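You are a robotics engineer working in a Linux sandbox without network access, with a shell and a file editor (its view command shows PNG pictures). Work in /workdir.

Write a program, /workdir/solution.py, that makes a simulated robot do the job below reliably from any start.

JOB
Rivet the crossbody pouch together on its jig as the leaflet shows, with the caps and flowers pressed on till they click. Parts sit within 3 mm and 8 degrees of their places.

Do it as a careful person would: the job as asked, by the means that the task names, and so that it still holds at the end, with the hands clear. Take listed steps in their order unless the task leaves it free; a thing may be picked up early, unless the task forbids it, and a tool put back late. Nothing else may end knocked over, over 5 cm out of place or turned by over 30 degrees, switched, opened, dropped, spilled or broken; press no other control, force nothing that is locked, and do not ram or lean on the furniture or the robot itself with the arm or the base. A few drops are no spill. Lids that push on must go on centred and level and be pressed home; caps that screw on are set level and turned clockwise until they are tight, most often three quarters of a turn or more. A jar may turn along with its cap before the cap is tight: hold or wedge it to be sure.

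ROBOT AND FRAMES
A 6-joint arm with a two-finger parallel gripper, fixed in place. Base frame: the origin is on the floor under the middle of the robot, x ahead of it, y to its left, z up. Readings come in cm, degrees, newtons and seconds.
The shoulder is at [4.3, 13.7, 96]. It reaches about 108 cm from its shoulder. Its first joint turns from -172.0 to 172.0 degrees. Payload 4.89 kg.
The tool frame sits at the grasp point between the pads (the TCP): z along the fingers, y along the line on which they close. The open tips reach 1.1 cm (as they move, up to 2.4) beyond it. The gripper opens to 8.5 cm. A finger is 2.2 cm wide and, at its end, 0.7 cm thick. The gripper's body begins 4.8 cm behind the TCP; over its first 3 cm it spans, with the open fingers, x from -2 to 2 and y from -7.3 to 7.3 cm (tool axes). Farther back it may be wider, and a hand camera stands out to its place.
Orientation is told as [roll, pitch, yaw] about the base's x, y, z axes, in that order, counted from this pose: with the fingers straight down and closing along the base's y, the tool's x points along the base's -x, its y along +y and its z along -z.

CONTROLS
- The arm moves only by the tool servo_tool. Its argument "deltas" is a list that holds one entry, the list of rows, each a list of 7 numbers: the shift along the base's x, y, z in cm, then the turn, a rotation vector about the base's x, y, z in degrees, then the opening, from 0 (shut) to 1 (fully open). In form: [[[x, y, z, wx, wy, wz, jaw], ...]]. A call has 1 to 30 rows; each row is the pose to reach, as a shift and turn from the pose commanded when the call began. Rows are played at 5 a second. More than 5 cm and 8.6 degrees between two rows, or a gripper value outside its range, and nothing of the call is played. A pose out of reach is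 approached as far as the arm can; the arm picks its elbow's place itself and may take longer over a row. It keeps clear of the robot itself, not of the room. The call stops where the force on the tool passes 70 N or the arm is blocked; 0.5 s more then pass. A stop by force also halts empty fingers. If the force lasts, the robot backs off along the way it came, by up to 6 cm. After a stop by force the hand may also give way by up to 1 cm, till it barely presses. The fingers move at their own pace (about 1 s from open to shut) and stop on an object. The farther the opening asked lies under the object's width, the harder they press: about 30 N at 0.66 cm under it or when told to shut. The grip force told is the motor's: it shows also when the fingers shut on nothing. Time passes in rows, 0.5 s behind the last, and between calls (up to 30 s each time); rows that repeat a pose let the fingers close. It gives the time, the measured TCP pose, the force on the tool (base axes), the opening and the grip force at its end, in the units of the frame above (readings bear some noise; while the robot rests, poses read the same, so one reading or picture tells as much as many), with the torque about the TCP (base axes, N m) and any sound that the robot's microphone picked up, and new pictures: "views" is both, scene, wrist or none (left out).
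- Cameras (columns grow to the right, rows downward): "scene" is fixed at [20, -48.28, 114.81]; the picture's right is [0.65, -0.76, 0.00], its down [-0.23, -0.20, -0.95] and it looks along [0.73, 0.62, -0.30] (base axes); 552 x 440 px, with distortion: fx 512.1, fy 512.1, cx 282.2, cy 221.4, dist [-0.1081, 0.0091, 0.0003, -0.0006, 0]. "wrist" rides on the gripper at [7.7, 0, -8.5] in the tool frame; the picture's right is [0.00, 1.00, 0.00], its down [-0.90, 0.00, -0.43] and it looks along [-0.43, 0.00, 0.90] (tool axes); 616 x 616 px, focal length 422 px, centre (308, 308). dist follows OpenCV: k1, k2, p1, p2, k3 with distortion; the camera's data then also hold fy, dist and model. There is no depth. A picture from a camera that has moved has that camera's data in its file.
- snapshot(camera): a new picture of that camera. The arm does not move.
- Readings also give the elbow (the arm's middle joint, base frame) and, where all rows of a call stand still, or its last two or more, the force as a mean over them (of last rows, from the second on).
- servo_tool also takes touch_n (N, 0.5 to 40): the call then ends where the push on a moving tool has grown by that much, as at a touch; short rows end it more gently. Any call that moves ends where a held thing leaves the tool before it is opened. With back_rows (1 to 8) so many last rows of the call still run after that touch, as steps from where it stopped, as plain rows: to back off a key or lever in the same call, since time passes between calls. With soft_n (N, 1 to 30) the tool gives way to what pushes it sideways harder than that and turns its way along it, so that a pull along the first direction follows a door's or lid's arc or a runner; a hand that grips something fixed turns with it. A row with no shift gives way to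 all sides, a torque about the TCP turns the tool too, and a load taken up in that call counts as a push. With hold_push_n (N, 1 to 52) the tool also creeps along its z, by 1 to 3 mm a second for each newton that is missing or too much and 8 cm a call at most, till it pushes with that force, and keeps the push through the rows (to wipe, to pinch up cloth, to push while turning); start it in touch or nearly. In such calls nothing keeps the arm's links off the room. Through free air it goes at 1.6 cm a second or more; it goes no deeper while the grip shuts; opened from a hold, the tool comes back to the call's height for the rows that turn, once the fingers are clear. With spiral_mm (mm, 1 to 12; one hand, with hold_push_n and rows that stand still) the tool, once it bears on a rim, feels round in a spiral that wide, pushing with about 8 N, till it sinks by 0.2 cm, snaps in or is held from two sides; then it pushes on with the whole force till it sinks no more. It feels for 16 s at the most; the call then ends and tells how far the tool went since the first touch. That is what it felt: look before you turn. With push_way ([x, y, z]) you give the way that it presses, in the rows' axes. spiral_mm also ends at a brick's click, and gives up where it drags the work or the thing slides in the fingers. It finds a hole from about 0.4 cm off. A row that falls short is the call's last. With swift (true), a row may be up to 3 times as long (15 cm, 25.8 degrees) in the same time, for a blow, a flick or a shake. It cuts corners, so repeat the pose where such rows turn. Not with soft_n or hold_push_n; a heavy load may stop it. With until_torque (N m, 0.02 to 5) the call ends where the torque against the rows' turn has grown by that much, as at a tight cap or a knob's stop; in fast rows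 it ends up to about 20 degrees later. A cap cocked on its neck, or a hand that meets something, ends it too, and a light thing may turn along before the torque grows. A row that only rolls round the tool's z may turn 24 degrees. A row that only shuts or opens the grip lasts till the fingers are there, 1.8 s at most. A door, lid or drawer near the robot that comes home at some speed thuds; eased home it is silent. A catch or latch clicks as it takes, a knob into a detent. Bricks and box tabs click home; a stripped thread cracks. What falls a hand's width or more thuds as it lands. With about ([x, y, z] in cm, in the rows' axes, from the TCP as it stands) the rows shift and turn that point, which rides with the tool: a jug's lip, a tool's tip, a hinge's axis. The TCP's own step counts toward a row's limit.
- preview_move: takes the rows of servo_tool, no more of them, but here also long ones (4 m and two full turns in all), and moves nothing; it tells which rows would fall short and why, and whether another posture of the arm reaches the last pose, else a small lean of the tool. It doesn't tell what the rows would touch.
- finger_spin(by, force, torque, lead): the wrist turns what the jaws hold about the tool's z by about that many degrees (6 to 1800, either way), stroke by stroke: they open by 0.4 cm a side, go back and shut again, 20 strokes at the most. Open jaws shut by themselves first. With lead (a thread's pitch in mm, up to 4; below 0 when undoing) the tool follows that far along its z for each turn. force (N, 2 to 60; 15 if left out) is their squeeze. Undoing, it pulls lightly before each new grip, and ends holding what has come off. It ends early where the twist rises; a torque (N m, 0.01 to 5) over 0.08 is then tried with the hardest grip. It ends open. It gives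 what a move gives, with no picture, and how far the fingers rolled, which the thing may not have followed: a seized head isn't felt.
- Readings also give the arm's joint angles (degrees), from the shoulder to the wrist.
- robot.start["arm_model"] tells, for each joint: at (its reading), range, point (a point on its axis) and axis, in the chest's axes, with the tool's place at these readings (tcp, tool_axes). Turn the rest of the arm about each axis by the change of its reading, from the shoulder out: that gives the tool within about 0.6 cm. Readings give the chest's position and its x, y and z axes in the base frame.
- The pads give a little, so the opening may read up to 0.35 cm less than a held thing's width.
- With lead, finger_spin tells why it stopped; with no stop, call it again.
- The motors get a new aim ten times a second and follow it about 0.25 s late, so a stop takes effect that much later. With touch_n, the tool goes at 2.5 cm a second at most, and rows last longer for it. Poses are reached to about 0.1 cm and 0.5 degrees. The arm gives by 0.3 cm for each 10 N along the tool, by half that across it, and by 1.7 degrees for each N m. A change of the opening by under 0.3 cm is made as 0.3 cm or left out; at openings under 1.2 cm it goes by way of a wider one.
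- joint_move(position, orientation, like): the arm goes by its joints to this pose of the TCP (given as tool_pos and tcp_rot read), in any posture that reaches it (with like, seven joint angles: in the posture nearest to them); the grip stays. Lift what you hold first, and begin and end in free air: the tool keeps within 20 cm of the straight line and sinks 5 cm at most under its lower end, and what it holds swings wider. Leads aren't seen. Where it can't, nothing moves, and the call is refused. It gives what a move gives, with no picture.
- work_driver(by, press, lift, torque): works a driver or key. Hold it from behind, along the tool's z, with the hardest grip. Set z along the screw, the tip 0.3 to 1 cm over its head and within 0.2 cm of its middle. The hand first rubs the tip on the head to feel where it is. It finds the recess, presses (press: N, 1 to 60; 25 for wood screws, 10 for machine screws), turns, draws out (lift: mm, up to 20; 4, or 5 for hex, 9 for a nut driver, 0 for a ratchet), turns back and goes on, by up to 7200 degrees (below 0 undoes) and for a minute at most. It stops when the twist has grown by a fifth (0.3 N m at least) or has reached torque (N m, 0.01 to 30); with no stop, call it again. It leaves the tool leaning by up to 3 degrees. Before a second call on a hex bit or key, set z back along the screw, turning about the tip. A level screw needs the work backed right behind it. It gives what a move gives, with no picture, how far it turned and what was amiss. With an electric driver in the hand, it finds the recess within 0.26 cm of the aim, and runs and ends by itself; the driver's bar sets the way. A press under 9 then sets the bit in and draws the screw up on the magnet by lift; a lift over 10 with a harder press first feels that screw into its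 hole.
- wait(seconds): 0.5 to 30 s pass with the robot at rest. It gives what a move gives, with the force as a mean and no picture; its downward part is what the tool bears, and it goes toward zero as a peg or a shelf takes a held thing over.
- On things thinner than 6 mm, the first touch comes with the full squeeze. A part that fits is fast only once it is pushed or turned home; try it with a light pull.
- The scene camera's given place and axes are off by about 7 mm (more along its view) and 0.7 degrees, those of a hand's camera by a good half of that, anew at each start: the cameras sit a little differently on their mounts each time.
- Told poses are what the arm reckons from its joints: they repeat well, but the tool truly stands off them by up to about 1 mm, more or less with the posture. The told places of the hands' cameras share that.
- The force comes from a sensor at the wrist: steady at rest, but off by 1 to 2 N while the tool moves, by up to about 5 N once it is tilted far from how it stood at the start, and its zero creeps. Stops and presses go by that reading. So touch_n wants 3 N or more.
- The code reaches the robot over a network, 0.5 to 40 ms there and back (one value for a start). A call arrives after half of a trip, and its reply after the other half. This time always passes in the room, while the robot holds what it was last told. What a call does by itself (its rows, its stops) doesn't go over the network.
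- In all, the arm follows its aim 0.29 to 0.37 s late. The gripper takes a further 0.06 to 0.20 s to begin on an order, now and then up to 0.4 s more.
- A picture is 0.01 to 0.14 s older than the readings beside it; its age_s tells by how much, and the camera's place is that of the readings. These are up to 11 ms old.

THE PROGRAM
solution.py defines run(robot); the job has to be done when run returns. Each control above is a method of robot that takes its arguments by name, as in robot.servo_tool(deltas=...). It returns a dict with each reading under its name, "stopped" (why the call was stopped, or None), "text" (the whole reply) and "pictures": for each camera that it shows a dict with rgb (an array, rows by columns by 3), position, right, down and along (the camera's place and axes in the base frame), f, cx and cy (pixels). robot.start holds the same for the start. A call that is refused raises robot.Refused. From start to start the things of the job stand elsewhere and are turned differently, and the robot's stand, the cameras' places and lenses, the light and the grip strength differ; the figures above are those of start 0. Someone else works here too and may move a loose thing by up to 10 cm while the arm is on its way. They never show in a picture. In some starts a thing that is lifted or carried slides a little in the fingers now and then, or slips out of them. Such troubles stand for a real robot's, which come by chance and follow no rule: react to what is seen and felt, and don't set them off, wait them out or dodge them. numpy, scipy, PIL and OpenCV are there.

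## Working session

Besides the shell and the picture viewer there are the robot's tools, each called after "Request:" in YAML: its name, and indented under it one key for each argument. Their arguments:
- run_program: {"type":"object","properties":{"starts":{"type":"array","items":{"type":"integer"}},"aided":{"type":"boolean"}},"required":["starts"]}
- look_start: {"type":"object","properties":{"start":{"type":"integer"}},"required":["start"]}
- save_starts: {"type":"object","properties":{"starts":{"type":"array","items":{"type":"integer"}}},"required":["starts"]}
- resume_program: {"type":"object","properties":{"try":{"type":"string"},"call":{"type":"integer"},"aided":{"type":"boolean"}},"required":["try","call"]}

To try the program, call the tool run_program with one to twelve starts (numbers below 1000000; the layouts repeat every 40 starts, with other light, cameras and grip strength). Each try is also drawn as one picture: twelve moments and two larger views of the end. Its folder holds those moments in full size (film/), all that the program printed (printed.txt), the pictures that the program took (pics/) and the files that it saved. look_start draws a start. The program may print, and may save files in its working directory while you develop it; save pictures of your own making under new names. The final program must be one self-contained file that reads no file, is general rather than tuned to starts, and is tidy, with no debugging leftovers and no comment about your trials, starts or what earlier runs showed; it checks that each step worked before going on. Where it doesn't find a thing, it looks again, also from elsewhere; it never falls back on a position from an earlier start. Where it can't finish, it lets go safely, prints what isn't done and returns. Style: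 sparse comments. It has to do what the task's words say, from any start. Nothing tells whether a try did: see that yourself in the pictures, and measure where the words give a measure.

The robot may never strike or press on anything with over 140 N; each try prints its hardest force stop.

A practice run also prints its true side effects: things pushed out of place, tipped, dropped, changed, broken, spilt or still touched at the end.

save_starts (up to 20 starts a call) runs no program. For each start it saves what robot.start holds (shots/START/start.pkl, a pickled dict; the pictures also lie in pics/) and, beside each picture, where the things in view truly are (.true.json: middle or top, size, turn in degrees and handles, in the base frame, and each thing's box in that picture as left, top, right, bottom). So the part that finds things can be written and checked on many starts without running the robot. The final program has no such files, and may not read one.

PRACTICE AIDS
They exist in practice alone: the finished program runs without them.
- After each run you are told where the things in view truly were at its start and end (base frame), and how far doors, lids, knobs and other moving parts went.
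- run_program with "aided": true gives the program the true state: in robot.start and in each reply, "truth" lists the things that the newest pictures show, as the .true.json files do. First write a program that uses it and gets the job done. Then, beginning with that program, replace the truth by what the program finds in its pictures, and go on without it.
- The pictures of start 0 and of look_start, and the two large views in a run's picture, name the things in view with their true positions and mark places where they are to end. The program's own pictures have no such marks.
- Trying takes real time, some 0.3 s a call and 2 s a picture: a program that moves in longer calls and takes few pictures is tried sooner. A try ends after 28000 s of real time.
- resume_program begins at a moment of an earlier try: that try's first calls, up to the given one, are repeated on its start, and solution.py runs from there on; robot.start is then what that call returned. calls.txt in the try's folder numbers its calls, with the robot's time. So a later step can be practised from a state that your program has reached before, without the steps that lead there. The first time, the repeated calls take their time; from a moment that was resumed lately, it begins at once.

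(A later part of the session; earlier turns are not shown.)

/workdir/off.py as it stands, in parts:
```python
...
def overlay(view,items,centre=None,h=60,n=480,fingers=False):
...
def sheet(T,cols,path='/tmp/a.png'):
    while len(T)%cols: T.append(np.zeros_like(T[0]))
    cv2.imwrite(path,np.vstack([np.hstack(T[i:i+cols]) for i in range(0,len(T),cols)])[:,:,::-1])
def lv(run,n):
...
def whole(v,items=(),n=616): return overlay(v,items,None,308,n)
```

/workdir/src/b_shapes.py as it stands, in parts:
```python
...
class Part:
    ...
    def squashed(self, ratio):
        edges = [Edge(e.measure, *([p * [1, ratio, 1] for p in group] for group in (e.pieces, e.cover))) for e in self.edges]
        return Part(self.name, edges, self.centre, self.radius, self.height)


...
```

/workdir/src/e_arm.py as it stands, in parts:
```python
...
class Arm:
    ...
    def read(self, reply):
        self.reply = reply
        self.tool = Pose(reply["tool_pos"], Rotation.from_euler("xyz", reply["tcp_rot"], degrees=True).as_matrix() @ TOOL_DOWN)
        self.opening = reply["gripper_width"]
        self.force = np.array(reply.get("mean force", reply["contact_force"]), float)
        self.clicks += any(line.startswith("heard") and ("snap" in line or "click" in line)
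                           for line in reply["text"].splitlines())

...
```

Request:
run_program:
  starts: [2,5,6]

```text
start 2: the program ran to its end; ended at 455 s after 219 calls; force stops 0; side effects: none; picture: runs/022_start2/film.png
truly, at the start (base frame, cm): rivet post middle [70.4, -3.8, 76.3], turned -93.0 degrees; rivet post middle [70.1, -8.0, 76.3], turned -93.0 degrees; rivet post middle [69.9, -12.1, 76.3], turned -93.0 degrees; rivet post middle [74.5, -4.0, 76.3], turned -93.0 degrees; rivet post middle [74.3, -8.2, 76.3], turned -93.0 degrees; rivet post middle [74.1, -12.4, 76.3], turned -93.0 degrees; back panel middle [78.0, 46.7, 76.2], turned -89.0 degrees; tall pocket middle [77.9, 32.7, 76.2], turned -89.0 degrees; short pocket middle [81.0, -23.7, 76.2], turned -93.0 degrees; strap tab middle [70.5, -19.2, 76.0], turned -93.0 degrees; strap tab middle [70.1, -26.2, 76.0], turned -93.0 degrees; rivet cap middle [78.7, -4.2, 76.0], turned -93.0 degrees; rivet cap middle [78.5, -8.4, 76.0], turned -93.0 degrees; rivet cap middle [78.3, -12.6, 76.0], turned -93.0 degrees; rivet cap middle [82.9, -4.5, 76.0], turned -93.0 degrees; rivet cap middle [82.7, -8.7, 76.0], turned -93.0 degrees
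truly, at the end (base frame, cm): back panel middle [84.1, 11.5, 77.1], turned -90.0 degrees; tall pocket middle [82.2, 11.5, 77.3], turned -90.0 degrees; short pocket middle [80.2, 11.5, 77.6], turned -90.0 degrees; strap tab middle [88.8, 18.1, 77.5], turned 91.0 degrees; strap tab middle [88.8, 4.9, 77.5], turned -91.0 degrees; rivet cap middle [88.8, 7.1, 77.7], turned -158.0 degrees; rivet cap middle [84.9, 7.1, 77.7], turned -96.0 degrees; rivet cap middle [75.4, 15.9, 77.7], turned -99.0 degrees; rivet cap middle [88.8, 15.9, 77.7], turned 142.0 degrees; rivet cap middle [84.9, 15.9, 77.7], turned -96.0 degrees; rivet cap middle [75.3, 7.1, 77.7], turned -100.0 degrees; felt flower middle [78.3, 13.1, 77.8], turned -89.0 degrees; felt flower middle [80.1, 9.6, 77.8], turned -91.0 degrees; rivet jig middle [84.0, 11.5, 76.1], turned -90.0 degrees; crossbody pouch leaflet middle [108.5, 11.5, 88.3], turned -90.0 degrees; rivet tray middle [77.5, -16.0, 75.6], turned -93.0 degrees
Done: the pouch is riveted together.

start 5: the program ran to its end; ended at 577 s after 263 calls; force stops 0; side effects: none; picture: runs/022_start5/film.png
truly, at the start (base frame, cm): rivet post middle [75.2, 4.3, 76.3], turned -90.0 degrees; rivet post middle [75.2, 0.1, 76.3], turned -90.0 degrees; rivet post middle [75.2, -4.1, 76.3], turned -90.0 degrees; rivet post middle [79.4, 4.3, 76.3], turned -90.0 degrees; rivet post middle [79.4, 0.1, 76.3], turned -90.0 degrees; rivet post middle [79.4, -4.1, 76.3], turned -90.0 degrees; back panel middle [82.6, 58.9, 76.2], turned -88.0 degrees; tall pocket middle [82.6, 44.9, 76.2], turned -88.0 degrees; short pocket middle [86.9, -15.0, 76.2], turned -90.0 degrees; strap tab middle [76.2, -11.1, 76.0], turned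 -90.0 degrees; strap tab middle [76.2, -18.1, 76.0], turned -90.0 degrees; rivet cap middle [83.6, 4.3, 76.0], turned -90.0 degrees; rivet cap middle [83.6, 0.1, 76.0], turned -90.0 degrees; rivet cap middle [83.6, -4.1, 76.0], turned -90.0 degrees; rivet cap middle [87.8, 4.3, 76.0], turned -90.0 degrees; rivet cap middle [87.8, 0.1, 76.0], turned -90.0 degrees
truly, at the end (base frame, cm): back panel middle [89.1, 21.4, 77.1], turned -90.0 degrees; tall pocket middle [87.2, 21.5, 77.3], turned -90.0 degrees; short pocket middle [85.2, 21.5, 77.6], turned -90.0 degrees; strap tab middle [93.8, 28.0, 77.5], turned 90.0 degrees; strap tab middle [93.8, 14.9, 77.5], turned -91.0 degrees; rivet cap middle [93.8, 17.0, 77.7], turned -157.0 degrees; rivet cap middle [89.8, 17.1, 77.7], turned -88.0 degrees; rivet cap middle [80.4, 25.9, 77.7], turned -66.0 degrees; rivet cap middle [93.8, 25.8, 77.7], turned 0.0 degrees; rivet cap middle [89.9, 25.9, 77.7], turned -89.0 degrees; rivet cap middle [80.3, 17.1, 77.7], turned -90.0 degrees; felt flower middle [83.3, 23.1, 77.8], turned -89.0 degrees; felt flower middle [85.1, 19.6, 77.8], turned -90.0 degrees; rivet jig middle [89.0, 21.5, 76.1], turned -90.0 degrees; crossbody pouch leaflet middle [113.5, 21.5, 88.3], turned -90.0 degrees; rivet tray middle [83.0, -7.5, 75.6], turned -90.0 degrees
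TROUBLE post 5 the part left the fingers v21 [-0.21  4.44  3.76] 0.0
TROUBLE post 6 the rivet post is not where it was v30 [ -5.15 -25.72   5.17] 2.01
Done: the pouch is riveted together.

start 6: the program ran to its end; ended at 601 s after 277 calls; force stops 0; side effects: none; picture: runs/022_start6/film.png
truly, at the start (base frame, cm): rivet post middle [68.0, -0.6, 76.3], turned -87.0 degrees; rivet post middle [68.3, -4.8, 76.3], turned -87.0 degrees; rivet post middle [68.5, -9.0, 76.3], turned -87.0 degrees; rivet post middle [72.2, -0.4, 76.3], turned -87.0 degrees; rivet post middle [72.4, -4.6, 76.3], turned -87.0 degrees; rivet post middle [72.7, -8.8, 76.3], turned -87.0 degrees; back panel middle [77.9, 52.5, 76.2], turned -93.0 degrees; tall pocket middle [76.8, 38.6, 76.2], turned -93.0 degrees; short pocket middle [80.8, -19.2, 76.2], turned -87.0 degrees; strap tab middle [69.9, -15.9, 76.0], turned -87.0 degrees; strap tab middle [70.3, -22.9, 76.0], turned -87.0 degrees; rivet cap middle [76.4, -0.1, 76.0], turned -87.0 degrees; rivet cap middle [76.6, -4.3, 76.0], turned -87.0 degrees; rivet cap middle [76.9, -8.5, 76.0], turned -87.0 degrees; rivet cap middle [80.6, 0.1, 76.0], turned -87.0 degrees; rivet cap middle [80.8, -4.1, 76.0], turned -87.0 degrees
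truly, at the end (base frame, cm): back panel middle [84.1, 16.5, 77.1], turned -90.0 degrees; tall pocket middle [82.2, 16.5, 77.3], turned -90.0 degrees; short pocket middle [80.2, 16.4, 77.6], turned -90.0 degrees; strap tab middle [88.8, 23.1, 77.5], turned 91.0 degrees; strap tab middle [88.8, 9.9, 77.5], turned -90.0 degrees; rivet cap middle [88.8, 12.1, 77.7], turned -113.0 degrees; rivet cap middle [84.8, 12.1, 77.7], turned -72.0 degrees; rivet cap middle [75.3, 20.9, 77.7], turned -74.0 degrees; rivet cap middle [88.8, 20.9, 77.7], turned 157.0 degrees; rivet cap middle [84.8, 20.9, 77.7], turned -82.0 degrees; rivet cap middle [75.3, 12.1, 77.7], turned -71.0 degrees; felt flower middle [78.3, 18.0, 77.8], turned -90.0 degrees; felt flower middle [80.1, 14.5, 77.8], turned -90.0 degrees; rivet jig middle [84.0, 16.5, 76.1], turned -90.0 degrees; crossbody pouch leaflet middle [108.5, 16.5, 88.3], turned -90.0 degrees; rivet tray middle [76.5, -11.9, 75.6], turned -87.0 degrees
TROUBLE post 2 the part left the fingers v12 [13.29 -4.36  3.87] 0.0
TROUBLE post 6 the rivet post is not where it was v30 [ -6.98 -25.49   5.14] 1.98
TROUBLE yellow flower the yellow flower has slid in the fingers v79 [ 4.37 -1.92  4.76] 1.95
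Done: the pouch is riveted together.
```

```bash
cd /workdir && cut -c1-230 runs/022_start6/log.txt | grep -v "^  \(probe\|laid\|push\|tips\)" | head -150
```

```text
calib 25 [ 0.2   0.34  0.48 -0.06 -0.1  -0.33 75.27 16.52 76.35  0.03] 0.007666717715301495 [0.97 0.98 1.06]
== step 0 call 6 t 19.3
note v8 [('spo', 5.5, -35.7), ('pfl', 9.0, -17.0), ('yfl', 9.3, -23.0), ('rpo', -7.3, -17.1), ('rpo', -7.1, -21.3), ('rpo', -6.8, -25.5), ('sta', -5.4, -32.3), ('sta', -5.0, -39.3), ('rpo', -3.1, -16.9), ('rpo', -2.9, -21.1), ('rp
plan rivet post 0.9 18.0 0 0 0.26
close v9 rivet post [72.16 -0.35 75.47] d [-0.01  0.    0.  ] [-0. -0. -0.] [1.] [86]
plan rivet post 0.9 18.0 0 0 0.26
grip rivet post 0.48 23.3 [ 0.01  0.01 -0.02] [0.54 0.1  0.5 ] 109.0
hand v10 rivet post [88.75 20.94 77.  ] d [-0.04  0.02 -0.  ] [-0.01 -0.06 -0.01] [0.89] [35]
mark v10 socket ring [88.77 20.92 76.35] d [-0.   -0.01 -0.  ] [ 0.  0. -0.] [1. 1.] [65 51]
after v11 rivet post [88.88 20.91 76.05] d [ 0.1  -0.01 -0.  ] [-0.21 -0.89 -0.  ] [1.] [90]
== step 1 call 17 t 43.4
plan rivet post 0.9 18.0 0 0 0.44
close v12 rivet post [72.42 -4.53 75.47] d [0.01 0.01 0.  ] [-0. -0.  0.] [1.] [87]
plan rivet post 0.9 18.0 0 0 0.44
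grip rivet post 0.48 23.3 [ 0.03 -0.02 -0.01] [ 0.57 -0.13  0.74] 108.2
   ! 55.4 ['stopped in row 15: the held thing left the tool; the commanded pose is now the measured one'] [0.8 0.1 0.8]
TROUBLE post 2 the part left the fingers v12 [13.29 -4.36  3.87] 0.0
note v13 [('pfl', 9.0, -17.0), ('rca', 5.3, -16.4), ('rpo', 9.5, -5.7)] odd [('rivet post', 13.5, 11.5)]
EXAMINED v16 rivet post [ 9.53 -5.67  0.8 ] ('rivet post', array([ 9.54, -5.67, -0.03]), 0, 2, np.float64(1.81))
after v17 rivet post [88.87 20.93 76.05] d [ 0.08  0.   -0.  ] [-0.1  -1.48  0.  ] [1.] [69]
== step 1 call 28 t 73.0
plan rivet post 0.9 18.0 0 0 0.41
close v18 rivet post [84.8  10.83 76.33] d [-0.02 -0.02 -0.  ] [-0.  0. -0.] [1.] [86]
plan rivet post 0.9 18.0 0 0 0.41
grip rivet post 0.48 22.9 [ 0.03 -0.02 -0.01] [ 0.62 -0.18  0.27] 82.9
hand v19 rivet post [88.74 12.16 77.07] d [-0.03  0.02  0.  ] [ 0.04  0.03 -0.01] [0.94] [35]
mark v19 socket ring [88.77 12.11 76.35] d [-0.   -0.02 -0.  ] [ 0.  0. -0.] [1. 1.] [66 52]
after v20 rivet post [88.85 12.1  76.05] d [ 0.06 -0.02 -0.  ] [ 0.36 -1.24 -0.  ] [1.] [89]
== step 2 call 38 t 90.7
plan rivet post 0.9 18.0 0 0 0.26
close v21 rivet post [67.96 -0.58 75.47] d [-0.02  0.01 -0.  ] [-0. -0.  0.] [1.] [88]
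plan rivet post 0.9 18.0 0 0 0.26
grip rivet post 0.48 23.2 [0.01 0.02 0.03] [0.51 0.09 0.38] 116.4
hand v22 rivet post [84.73 20.9  77.08] d [-0.02  0.01 -0.  ] [0.03 0.02 0.  ] [0.83] [36]
mark v22 socket ring [84.77 20.91 76.35] d [ 0.   -0.02 -0.  ] [-0.  0. -0.] [1. 1.] [65 52]
after v23 rivet post [84.84 20.9  76.05] d [ 0.04 -0.01 -0.  ] [ 0.36 -2.18  0.  ] [1.] [88]
== step 3 call 50 t 113.4
plan rivet post 0.9 18.0 0 0 0.44
close v24 rivet post [68.22 -4.74 75.47] d [0.01 0.04 0.  ] [-0. -0.  0.] [1.] [86]
plan rivet post 0.9 18.0 0 0 0.44
grip rivet post 0.48 22.9 [ 0.01 -0.01 -0.  ] [ 0.74 -0.03  0.33] 115.7
hand v25 rivet post [84.65 12.12 77.04] d [-0.07  0.02 -0.  ] [ 0.07 -0.06 -0.01] [1.] [37]
mark v25 socket ring [84.78 12.12 76.35] d [ 0.01 -0.01 -0.  ] [ 0.  0. -0.] [1. 1.] [63 50]
after v26 rivet post [84.88 12.14 76.05] d [ 0.07  0.02 -0.  ] [ 0.13 -1.77 -0.  ] [1.] [89]
== step 4 call 61 t 134.8
plan rivet post 0.9 18.0 0 0 0.44
close v27 rivet post [72.65 -8.72 75.47] d [-0. -0.  0.] [ 0.  0. -0.] [1.] [88]
plan rivet post 0.9 18.0 0 0 0.44
grip rivet post 0.48 22.8 [-0.05  0.02 -0.06] [ 0.51 -0.27  0.32] 107.0
hand v28 rivet post [75.21 20.97 77.01] d [-0.07  0.01 -0.01] [ 0.01 -0.09  0.  ] [1.] [32]
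mark v28 socket ring [75.27 20.93 76.35] d [-0.  0. -0.] [ 0. -0.  0.] [1. 1.] [64 50]
after v29 rivet post [75.36 20.94 76.05] d [ 0.06  0.02 -0.  ] [-0.65 -1.95 -0.  ] [0.99] [90]
== step 5 call 70 t 153.2
plan rivet post 0.9 18.0 0 0 0.44
close v30 rivet post [68.46 -8.96 75.47] d [0. 0. 0.] [0. 0. 0.] [0.] [88]
TROUBLE post 6 the rivet post is not where it was v30 [ -6.98 -25.49   5.14] 1.98
note v31 [('spo', 5.6, -35.8), ('pfl', 9.1, -17.0), ('yfl', 9.4, -23.0), ('sta', -5.4, -32.4), ('sta', -5.0, -39.3), ('rca', 1.1, -16.6), ('rca', 1.4, -20.8), ('rca', 5.3, -16.4), ('rca', 5.8, -24.8), ('rca', 5.6, -20.6)] odd [('r
EXAMINED v34 rivet post [  0.44 -25.29  -0.38] None
after v35 rivet post [88.88 20.95 76.05] d [ 0.11  0.01 -0.  ] [ 0.55  0.04 -0.  ] [1.] [62]
after v35 rivet post [88.88 12.07 76.05] d [ 0.1  -0.07 -0.  ] [ 0.34  0.02 -0.  ] [1.] [63]
after v35 rivet post [84.85 20.94 76.05] d [ 0.06 -0.   -0.  ] [ 0.81 -1.7  -0.  ] [1.] [68]
after v35 rivet post [84.86 12.07 76.05] d [ 0.07 -0.04 -0.  ] [-1.13 -1.48 -0.  ] [1.] [69]
after v35 rivet post [75.27 20.96 76.06] d [-0.03  0.01  0.  ] [ 2.02 -2.54 -0.02] [0.89] [81]
== step 5 call 77 t 175.5
note v36 [('spo', 5.5, -35.7), ('pfl', 9.0, -17.0), ('yfl', 9.4, -22.9), ('sta', -5.4, -32.4), ('sta', -5.1, -39.3), ('rca', 1.1, -16.6), ('rca', 1.3, -20.8), ('rca', 5.3, -16.4), ('rca', 5.5, -20.6), ('rca', 5.8, -24.8)] odd [('r
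EXAMINED v39 rivet post [  0.38 -25.31  -0.38] None
note v40 [('pfl', 9.0, -16.9), ('rca', 5.3, -16.4)] odd []
note v41 [('pfl', 9.0, -17.0), ('yfl', 9.3, -22.9), ('rpo', -0.5, -25.5), ('rca', 1.1, -16.6), ('rca', 1.3, -20.8), ('rca', 1.5, -25.0), ('rca', 5.2, -16.4), ('rca', 5.5, -20.6), ('rca', 5.7, -24.7)] odd [('rivet post', 9.1, -35.8
plan rivet post 0.9 18.0 0 0 0.17
close v42 rivet post [74.85 -9.01 75.47] d [ 0.07 -0.03  0.  ] [-0. -0. -0.] [1.] [74]
plan rivet post 0.9 18.0 0 0 0.08
grip rivet post 0.48 23.1 [ 0.01 -0.02 -0.02] [ 0.38 -0.17  0.01] 103.1
hand v43 rivet post [75.25 12.13 77.05] d [-0.05  0.02 -0.  ] [ 0.01  0.04 -0.  ] [1.] [35]
mark v43 socket ring [75.3  12.11 76.35] d [ 0.02 -0.01 -0.  ] [-0.  0.  0.] [1. 1.] [65 53]
after v44 rivet post [75.38 12.13 76.05] d [ 0.06  0.02 -0.  ] [-0.18 -1.29 -0.  ] [1.] [91]
== step 6 call 92 t 213.6
after v45 rivet post [88.84 20.95 76.05] d [ 0.08  0.03 -0.  ] [-0.21  0.64  0.  ] [1.] [62]
after v45 rivet post [88.84 12.11 76.05] d [ 0.08 -0.04 -0.  ] [0.99 0.9  0.  ] [1.] [63]
after v45 rivet post [84.83 20.95 76.05] d [ 0.03  0.01 -0.  ] [ 1.1  -1.82 -0.  ] [1.] [66]
after v45 rivet post [84.83 12.12 76.05] d [ 0.03  0.   -0.  ] [-0.52 -1.31  0.  ] [1.] [68]
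after v45 rivet post [75.27 20.97 76.05] d [-0.02  0.02  0.  ] [ 1.98 -1.09 -0.  ] [1.] [88]
after v45 rivet post [75.31 12.13 76.05] d [ 0.03  0.02 -0.  ] [-1.3  -0.83 -0.  ] [1.] [88]
== step 6 call 93 t 216.5
note v46 [('bpa', 2.0, 36.0), ('tpo', 1.5, 22.0)] odd []
plan back panel 0.9 18.0 0 -3 0.3
close v47 back panel [69.21 52.96 75.43] d [ 0.01  0.01 -0.03] [0.15 0.1  0.04] [1.   1.   0.78] [148 150 108]
plan back panel 0.9 18.0 0 -3 0.26
grip back panel 1.6 25.2 [-0.02 -0.01  0.04] [ 0.33 -0.56  0.85] 32.4
hand v48 back panel [75.25 16.46 78.38] d [-0.01  0.    0.03] [ 0.11 -0.15  0.04] [1.   0.98 0.65] [142  57  74]
after v49 back panel [75.29 16.44 76.28] d [ 0.02 -0.   -0.06] [ 0.1  -0.05  0.28] [0.97 0.9  0.91] [149 146 110]
== step 7 call 104 t 241.7
plan tall pocket 0.9 18.0 0 -3 0.31
close v50 tall pocket [70.02 38.9  75.44] d [ 0.02 -0.   -0.01] [-0.    0.07 -0.02] [1.   1.   0.94] [239 249 108]
plan tall pocket 0.9 18.0 0 -3 0.3
grip tall pocket 1.6 25.5 [ 0.04  0.04 -0.02] [ 0.22 -0.21  0.59] 67.3
hand v51 tall pocket [75.29 16.52 78.4 ] d [ 0.    0.   -0.02] [ 0.03 -0.09 -0.03] [1.   0.99 0.57] [215 206  74]
after v52 tall pocket [75.24 16.51 76.59] d [-0.03 -0.    0.02] [-0.07 -0.07  0.06] [1.   0.92 1.  ] [238 237 111]
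== step 8 call 116 t 264.7
plan short pocket 0.9 18.0 0 3 0.26
close v53 short pocket [ 76.03 -19.48  75.38] d [ 0.02 -0.01 -0.02] [ 0.02 -0.04  0.03] [1.  1.  0.8] [459 315 108]
plan short pocket 0.9 18.0 0 3 0.23
grip short pocket 1.6 25.8 [-0.02  0.    0.06] [0.52 0.32 1.44] 80.7
hand v54 short pocket [75.31 16.46 78.46] d [0.02 0.   0.02] [ 0.11 -0.02  0.31] [1.   0.97 0.65] [416 252  74]
after v55 short pocket [75.25 16.57 76.8 ] d [-0.02  0.04 -0.03] [ 0.21  0.1  -0.06] [1.   0.95 0.91] [460 297 110]
== step 9 call 126 t 285.7
plan strap tab 0.9 18.0 0 -86 0.28
close v56 strap tab [ 69.76 -13.83  75.47] d [ 0.03 -0.05 -0.  ] [-0.   -0.   -0.52] [0.86 0.97 0.94] [189 129  31]
plan strap tab 0.9 18.0 0 -87 0.27
grip strap tab 1.09 25.7 [ 0.03 -0.01  0.03] [-0.52 -0.07  0.56] 79.2
hand v57 strap tab [88.8  20.9  78.45] d [-0.   -0.03  0.  ] [-0.32 -0.6   0.9 ] [0.51 0.9  0.68] [152  78  34]
mark v57 post's tip [88.78 20.92 76.05] d [ 0.01 -0.01  0.  ] [-0.  0.  0.] [1.] [6]
after v58 strap tab [88.83 20.96 76.86] d [0.04 0.03 0.05] [ 0.1  -0.29  0.64] [0.4  0.97 0.06] [192 128  32]
== step 10 call 137 t 314.0
plan strap tab 0.9 18.0 0 -87 0.28
close v59 strap tab [ 70.14 -20.78  75.47] d [ 0.02 -0.03 -0.  ] [-0.    0.    0.01] [0.91 0.94 0.61] [188 128  33]
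plan strap tab 0.9 18.0 0 -87 0.28
grip strap tab 1.09 25.7 [-0.02 -0.01  0.02] [-0.05 -0.03  1.1 ] 103.8
hand v60 strap tab [88.78 12.14 78.45] d [-0.01  0.06 -0.01] [ 0.43 -0.31 -1.38] [0.51 0.84 0.58] [163  83  33]
mark v60 post's tip [88.79 12.1  76.05] d [ 0.01 -0.03  0.  ] [-0. -0. -0.] [1.] [4]
after v61 strap tab [88.75 12.02 76.85] d [-0.03 -0.11  0.04] [-0.12  0.04 -0.31] [0.5  0.97 0.06] [193 135  32]
== step 11 call 147 t 337.7
after v62 strap tab [88.83 20.96 76.85] d [0.03 0.03 0.04] [ 0.11 -0.29  0.72] [0.53 0.98 0.07] [151 104  27]
after v62 strap tab [88.8  11.98 76.8 ] d [ 0.02 -0.14  0.  ] [-0.32  0.06 -0.21] [0.66 1.   0.12] [150 107  26]
== step 11 call 148 t 340.6
plan rivet cap 0.9 18.0 0 120 0.03
close v63 rivet cap [80.56  0.11 75.47] d [ 0.04 -0.06  0.  ] [ 0.  0. -0.] [0.94] [82]
plan rivet cap 0.9 18.0 0 120 0.03
grip rivet cap 1.12 25.3 [0.02 0.02 0.02] [-0.58  0.41  0.5 ] 67.0
hand v64 rivet cap [88.73 20.96 78.4 ] d [-0.03  0.01 -0.01] [0.   0.07 0.02] [0.85] [47]
mark v64 post's tip [88.75 20.97 76.05] d [-0.02  0.04 -0.  ] [ 0. -0. -0.] [1.] [15]
   ! 363.3 ['heard: snap'] [ 0.7 -0.7 15.3]
== step 12 call 159 t 368.1
plan rivet cap 0.9 18.0 0 30 0.03
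close v65 rivet cap [76.32 -0.09 75.47] d [-0.05 -0.02 -0.  ] [ 0.  0. -0.] [0.99] [82]
plan rivet cap 0.9 18.0 0 30 0.03
grip rivet cap 1.12 25.4 [-0.02 -0.02  0.03] [0.17 0.42 0.39] 99.7
hand v66 rivet cap [88.84 12.12 78.38] d [ 0.04  0.02 -0.01] [-0.    0.16  0.01] [0.89] [46]
mark v66 post's tip [88.77 12.07 76.05] d [-0.   -0.06 -0.  ] [ 0. -0.  0.] [1.] [18]
   ! 385.3 ['heard: snap'] [ 0.8  0.2 14.8]
== step 13 call 170 t 389.9
plan rivet cap 0.9 18.0 0 0 0.13
close v67 rivet cap [80.8  -4.08 75.47] d [ 0.01 -0.05 -0.  ] [ 0. -0. -0.] [0.98] [81]
plan rivet cap 0.9 18.0 0 0 0.13
grip rivet cap 1.22 25.4 [0.01 0.03 0.02] [ 0.03 -0.06  0.41] 92.7
hand v68 rivet cap [84.76 20.9  78.41] d [-0.02  0.02 -0.01] [-0.01  0.14  0.02] [0.85] [54]
mark v68 post's tip [84.75 20.9  76.05] d [-0.02 -0.03  0.  ] [ 0.  0. -0.] [1.] [17]
   ! 406.6 ['heard: snap'] [ 0.5  0.2 14.1]
== step 14 call 181 t 411.2
plan rivet cap 0.9 18.0 0 0 0.13
close v69 rivet cap [76.64 -4.31 75.47] d [ 0.04 -0.04  0.  ] [ 0. -0.  0.] [0.91] [81]
```

View /workdir/runs/022_start6/film.png

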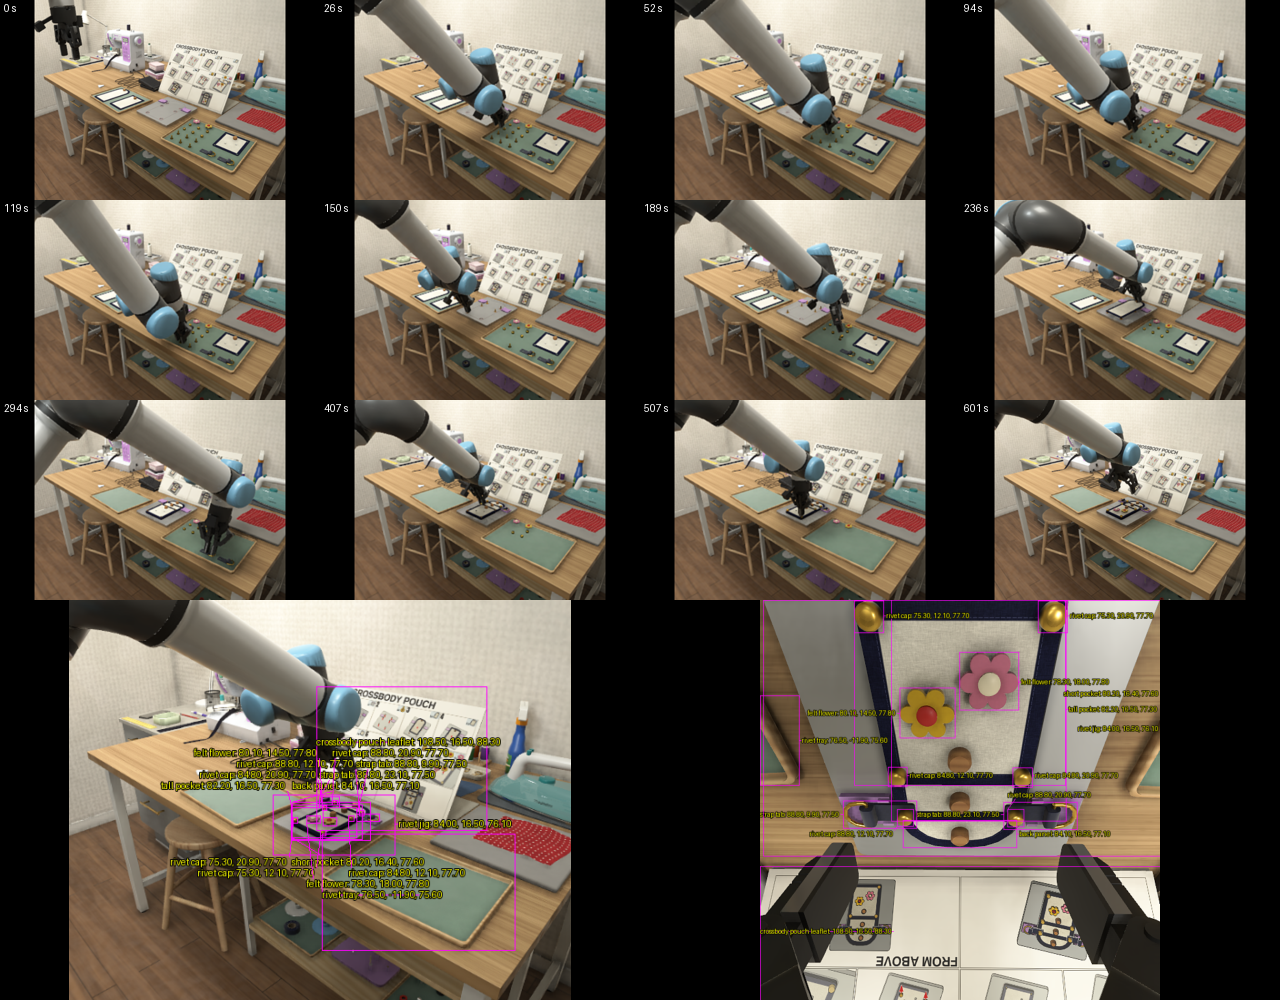

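```bash
cd /workdir && cut -c1-230 runs/022_start6/log.txt | sed -n '/== step 17/,$p'; grep -h "^plan" runs/022*/log.txt | sort | uniq -c | sort -k2 | awk '{$1=$1};1' | grep -v "18.0 0 0 0\.[1-9]" | tr '\n' ';' ; grep -h "EXAM\|BAD" runs/022*/log.txt
```

```text
== step 17 call 233 t 509.8
plan yellow flower 0.9 18.0 0 4 0.13
close v78 yellow flower [84.63 -6.45 75.47] d [ 0.03 -0.03  0.  ] [-0.    0.   -0.57] [0.97] [196]
plan yellow flower 0.9 18.0 0 3 0.13
grip yellow flower 1.98 25.7 [-0.   -0.01  0.03] [-0.16  0.45  1.27] 85.0
hand v79 yellow flower [79.89 14.71 78.22] d [-0.05  0.09  0.01] [ 0.07 -0.47 -1.22] [0.12] [130]
TROUBLE yellow flower the yellow flower has slid in the fingers v79 [ 4.37 -1.92  4.76] 1.95
note v80 [('pfl', 9.1, -17.0), ('yfl', -5.2, -19.0)] odd []
EXAMINED v83 yellow flower [ -5.18 -18.97  -0.18] ('yellow flower', array([ -5.31, -18.97,  -0.87]), 0, -13, np.float64(1.77))
== step 17 call 246 t 540.5
plan yellow flower 0.9 18.0 0 -13 0.26
close v84 yellow flower [69.97 -2.44 75.48] d [-0.    0.01  0.  ] [-0.   -0.    0.12] [0.99] [196]
plan yellow flower 0.9 18.0 0 -13 0.26
grip yellow flower 1.98 25.5 [ 0.03 -0.    0.01] [-0.23 -0.16  0.58] 112.8
hand v85 yellow flower [80.01 14.65 78.24] d [ 0.04  0.01 -0.01] [-0.08  0.71 -0.09] [0.97] [129]
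mark v85 pocket's face [75.39 16.56 76.82] d [0.11 0.02 0.  ] [-0.   -0.   -0.14] [0.97] [392]
  probe [0. 0. 0.] [-0.01  0.01  0.72] [-0.02  0.    0.36] [-0.08 -0.09  0.09] [-0.4  0.   4.9]
after v86 yellow flower [80.15 14.64 77.2 ] d [ 0.07 -0.   -0.01] [-0.03  0.5   0.29] [1.] [198]
  tips 0 [0.04 0.02 0.12] [-0.7  0.6  3.8]
   ! 566.8 ['heard: snap'] [-2.7  0.1 20.6]
  push 1.1 [ 0.    0.03 -0.07] [-2.7  0.1 20.6]
== step 18 call 261 t 569.7
plan pink flower 0.9 18.0 0 2 0.13
close v87 pink flower [84.33 -0.45 75.47] d [-0.01  0.    0.  ] [-0.    0.    0.85] [0.99] [197]
plan pink flower 0.9 18.0 0 3 0.13
grip pink flower 2.05 26.2 [ 0.   -0.02 -0.04] [0.05 0.41 0.37] 86.1
hand v88 pink flower [78.17 18.17 78.17] d [ 0.03  0.01 -0.02] [ 0.12  0.44 -0.01] [0.82] [131]
mark v88 pocket's face [75.46 16.51 76.81] d [ 0.19 -0.    0.  ] [-0.   -0.01  0.17] [0.97] [343]
  probe [0. 0. 0.] [ 0.01 -0.05  0.71] [ 0.02 -0.04  0.33] [ 0.12 -0.05  0.16] [-1.1  0.1  3.9]
after v89 pink flower [78.32 18.05 77.22] d [-0.03 -0.07  0.01] [-0.2   0.54 -0.52] [0.98] [199]
  tips 0 [ 0.02 -0.04  0.13] [-0.5  0.9  3. ]
   ! 594.8 ['heard: snap'] [-3.4  0.  19.9]
  push 1.1 [-0.01  0.   -0.09] [-3.4  0.  19.9]
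Done: the pouch is riveted together.
1 plan back panel 0.9 18.0 0 -3 0.26;1 plan back panel 0.9 18.0 0 -3 0.3;1 plan back panel 0.9 18.0 0 2 0.25;1 plan back panel 0.9 18.0 0 2 0.3;1 plan back panel 0.9 30.0 24 1 0.32;1 plan back panel 0.9 30.0 24 1 0.33;1 plan pink flower 0.9 18.0 0 -2 0.13;1 plan pink flower 0.9 18.0 0 -3 0.04;1 plan pink flower 0.9 18.0 0 -3 0.13;1 plan pink flower 0.9 18.0 0 2 0.13;1 plan pink flower 0.9 18.0 0 3 0.13;5 plan rivet cap 0.9 18.0 0 120 0.03;2 plan rivet cap 0.9 18.0 0 30 0.03;4 plan rivet cap 0.9 18.0 0 60 0.03;1 plan rivet cap 0.9 20.0 0 -90 0.03;1 plan rivet post 0.9 18.0 0 0 0.08;1 plan short pocket 0.9 18.0 0 -3 0.22;1 plan short pocket 0.9 18.0 0 -3 0.27;1 plan short pocket 0.9 18.0 0 3 0.23;1 plan short pocket 0.9 18.0 0 3 0.26;1 plan strap tab 0.9 18.0 0 -86 0.28;1 plan strap tab 0.9 18.0 0 -87 0.27;2 plan strap tab 0.9 18.0 0 -87 0.28;3 plan strap tab 0.9 18.0 0 -90 0.28;1 plan strap tab 0.9 18.0 0 -91 0.28;4 plan strap tab 0.9 18.0 0 -93 0.28;1 plan tall pocket 0.9 18.0 0 -3 0.3;1 plan tall pocket 0.9 18.0 0 -3 0.31;1 plan tall pocket 0.9 18.0 0 1 0.28;1 plan tall pocket 0.9 18.0 0 1 0.32;1 plan tall pocket 0.9 18.0 0 1 0.34;1 plan tall pocket 0.9 18.0 0 2 0.3;2 plan yellow flower 0.9 18.0 0 -13 0.26;2 plan yellow flower 0.9 18.0 0 -3 0.13;1 plan yellow flower 0.9 18.0 0 3 0.13;1 plan yellow flower 0.9 18.0 0 4 0.13;EXAMINED v25 rivet post [-0.03  3.36  0.8 ] ('rivet post', array([-0.02,  3.39, -0.01]), 0, -3, np.float64(1.65))
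EXAMINED v34 rivet post [  0.13 -26.2   -0.08] ('rivet post', array([  0.12, -26.13,  -0.87]), 0, -2, np.float64(1.89))
EXAMINED v16 rivet post [ 9.53 -5.67  0.8 ] ('rivet post', array([ 9.54, -5.67, -0.03]), 0, 2, np.float64(1.81))
EXAMINED v34 rivet post [  0.44 -25.29  -0.38] None
EXAMINED v39 rivet post [  0.38 -25.31  -0.38] None
EXAMINED v83 yellow flower [ -5.18 -18.97  -0.18] ('yellow flower', array([ -5.31, -18.97,  -0.87]), 0, -13, np.float64(1.77))
```

```bash
cd /workdir && cat > /tmp/t2.py <<'E'
exec(open('/workdir/off.py').read())
T=[whole(lv('022_start6',n),n=500) for n in (13,31,32,33,34,79)]
sheet(T,3)
E
python /tmp/t2.py
```

```text
(no output)
```

View /tmp/a.png

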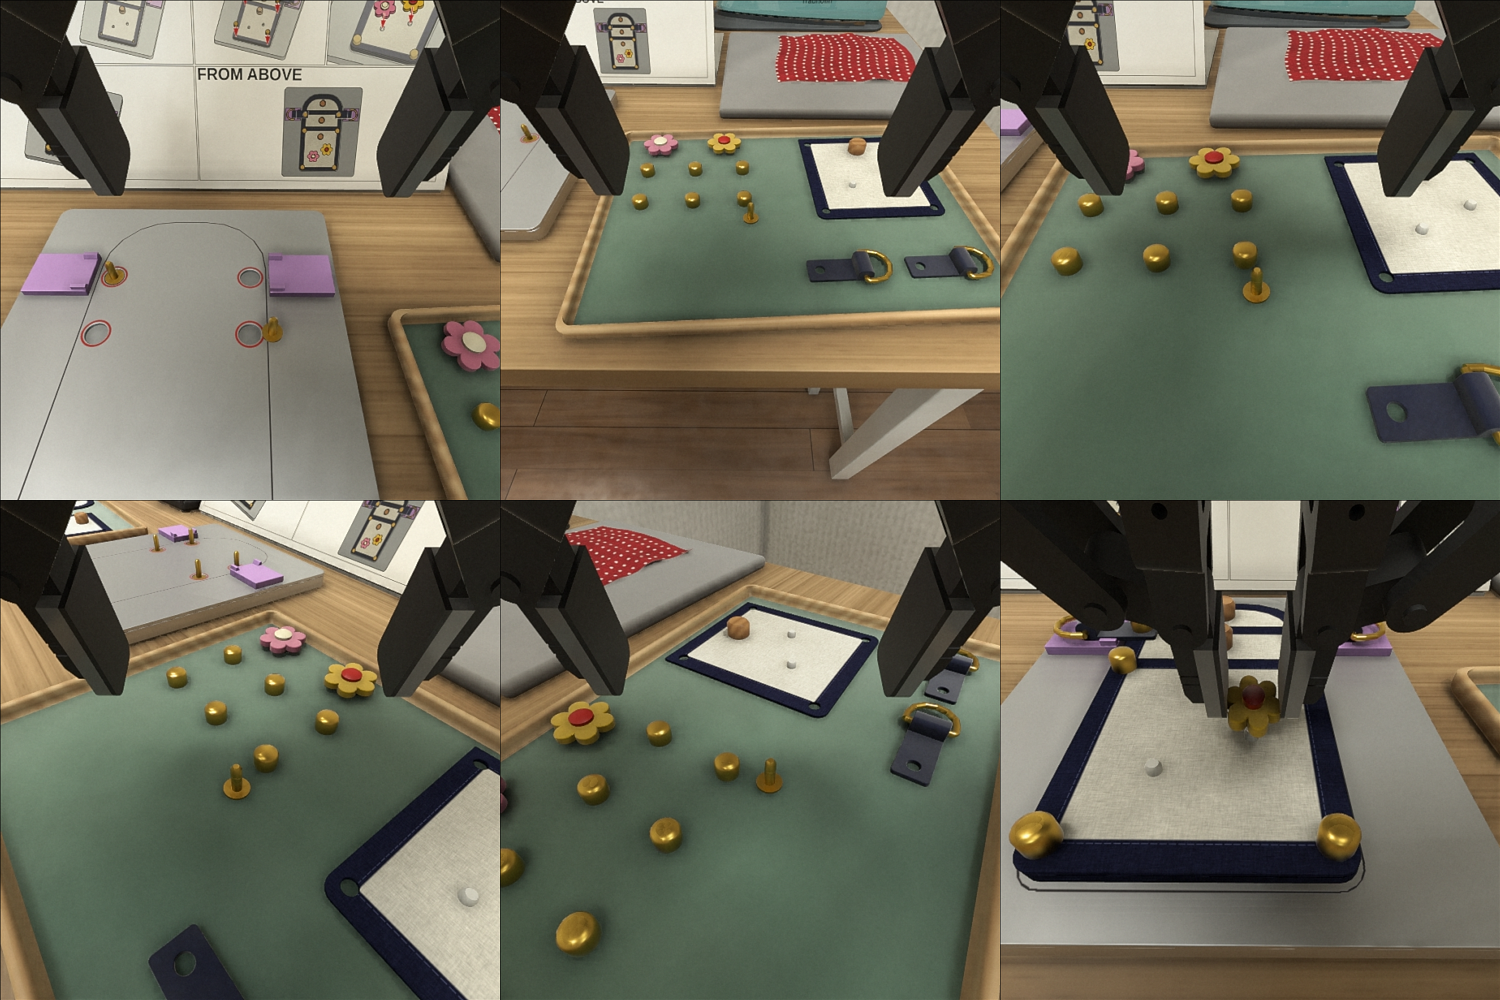

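```bash
cd /workdir && cat > /tmp/t2.py <<'E'
exec(open('/workdir/off.py').read())
T=[]
for n in (79,85,88):
    v=lv('022_start6',n); part,grip,held=v.job.load
    e=v.tool*held; sh=part.squashed(v.opening/2.95)
    T.append(overlay(v,[(sh.edges,e)],e(part.centre),70,480,True))
for n in (79,85,88):
    v=lv('022_start6',n); part,grip,held=v.job.load; e=v.tool*held
    T.append(overlay(v,[],e(part.centre),70,480))
sheet(T,3)
E
python /tmp/t2.py; grep -h "^hand.*flower" runs/022*/log.txt runs/021*/log.txt
```

```text
hand v58 yellow flower [80.03  9.61 78.31] d [ 0.04 -0.01 -0.02] [-0.01  0.81  0.12] [0.95] [122]
hand v61 pink flower [78.2  13.1  78.31] d [ 0.02 -0.01 -0.01] [-0.03  0.54  0.05] [0.97] [120]
hand v74 yellow flower [85.04 19.59 78.31] d [ 0.07  0.   -0.01] [ 0.01  0.85 -0.16] [0.94] [125]
hand v77 pink flower [83.22 23.12 78.28] d [ 0.01  0.   -0.02] [-0.04  0.69 -0.04] [0.95] [128]
hand v79 yellow flower [79.89 14.71 78.22] d [-0.05  0.09  0.01] [ 0.07 -0.47 -1.22] [0.12] [130]
hand v85 yellow flower [80.01 14.65 78.24] d [ 0.04  0.01 -0.01] [-0.08  0.71 -0.09] [0.97] [129]
hand v88 pink flower [78.17 18.17 78.17] d [ 0.03  0.01 -0.02] [ 0.12  0.44 -0.01] [0.82] [131]
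```

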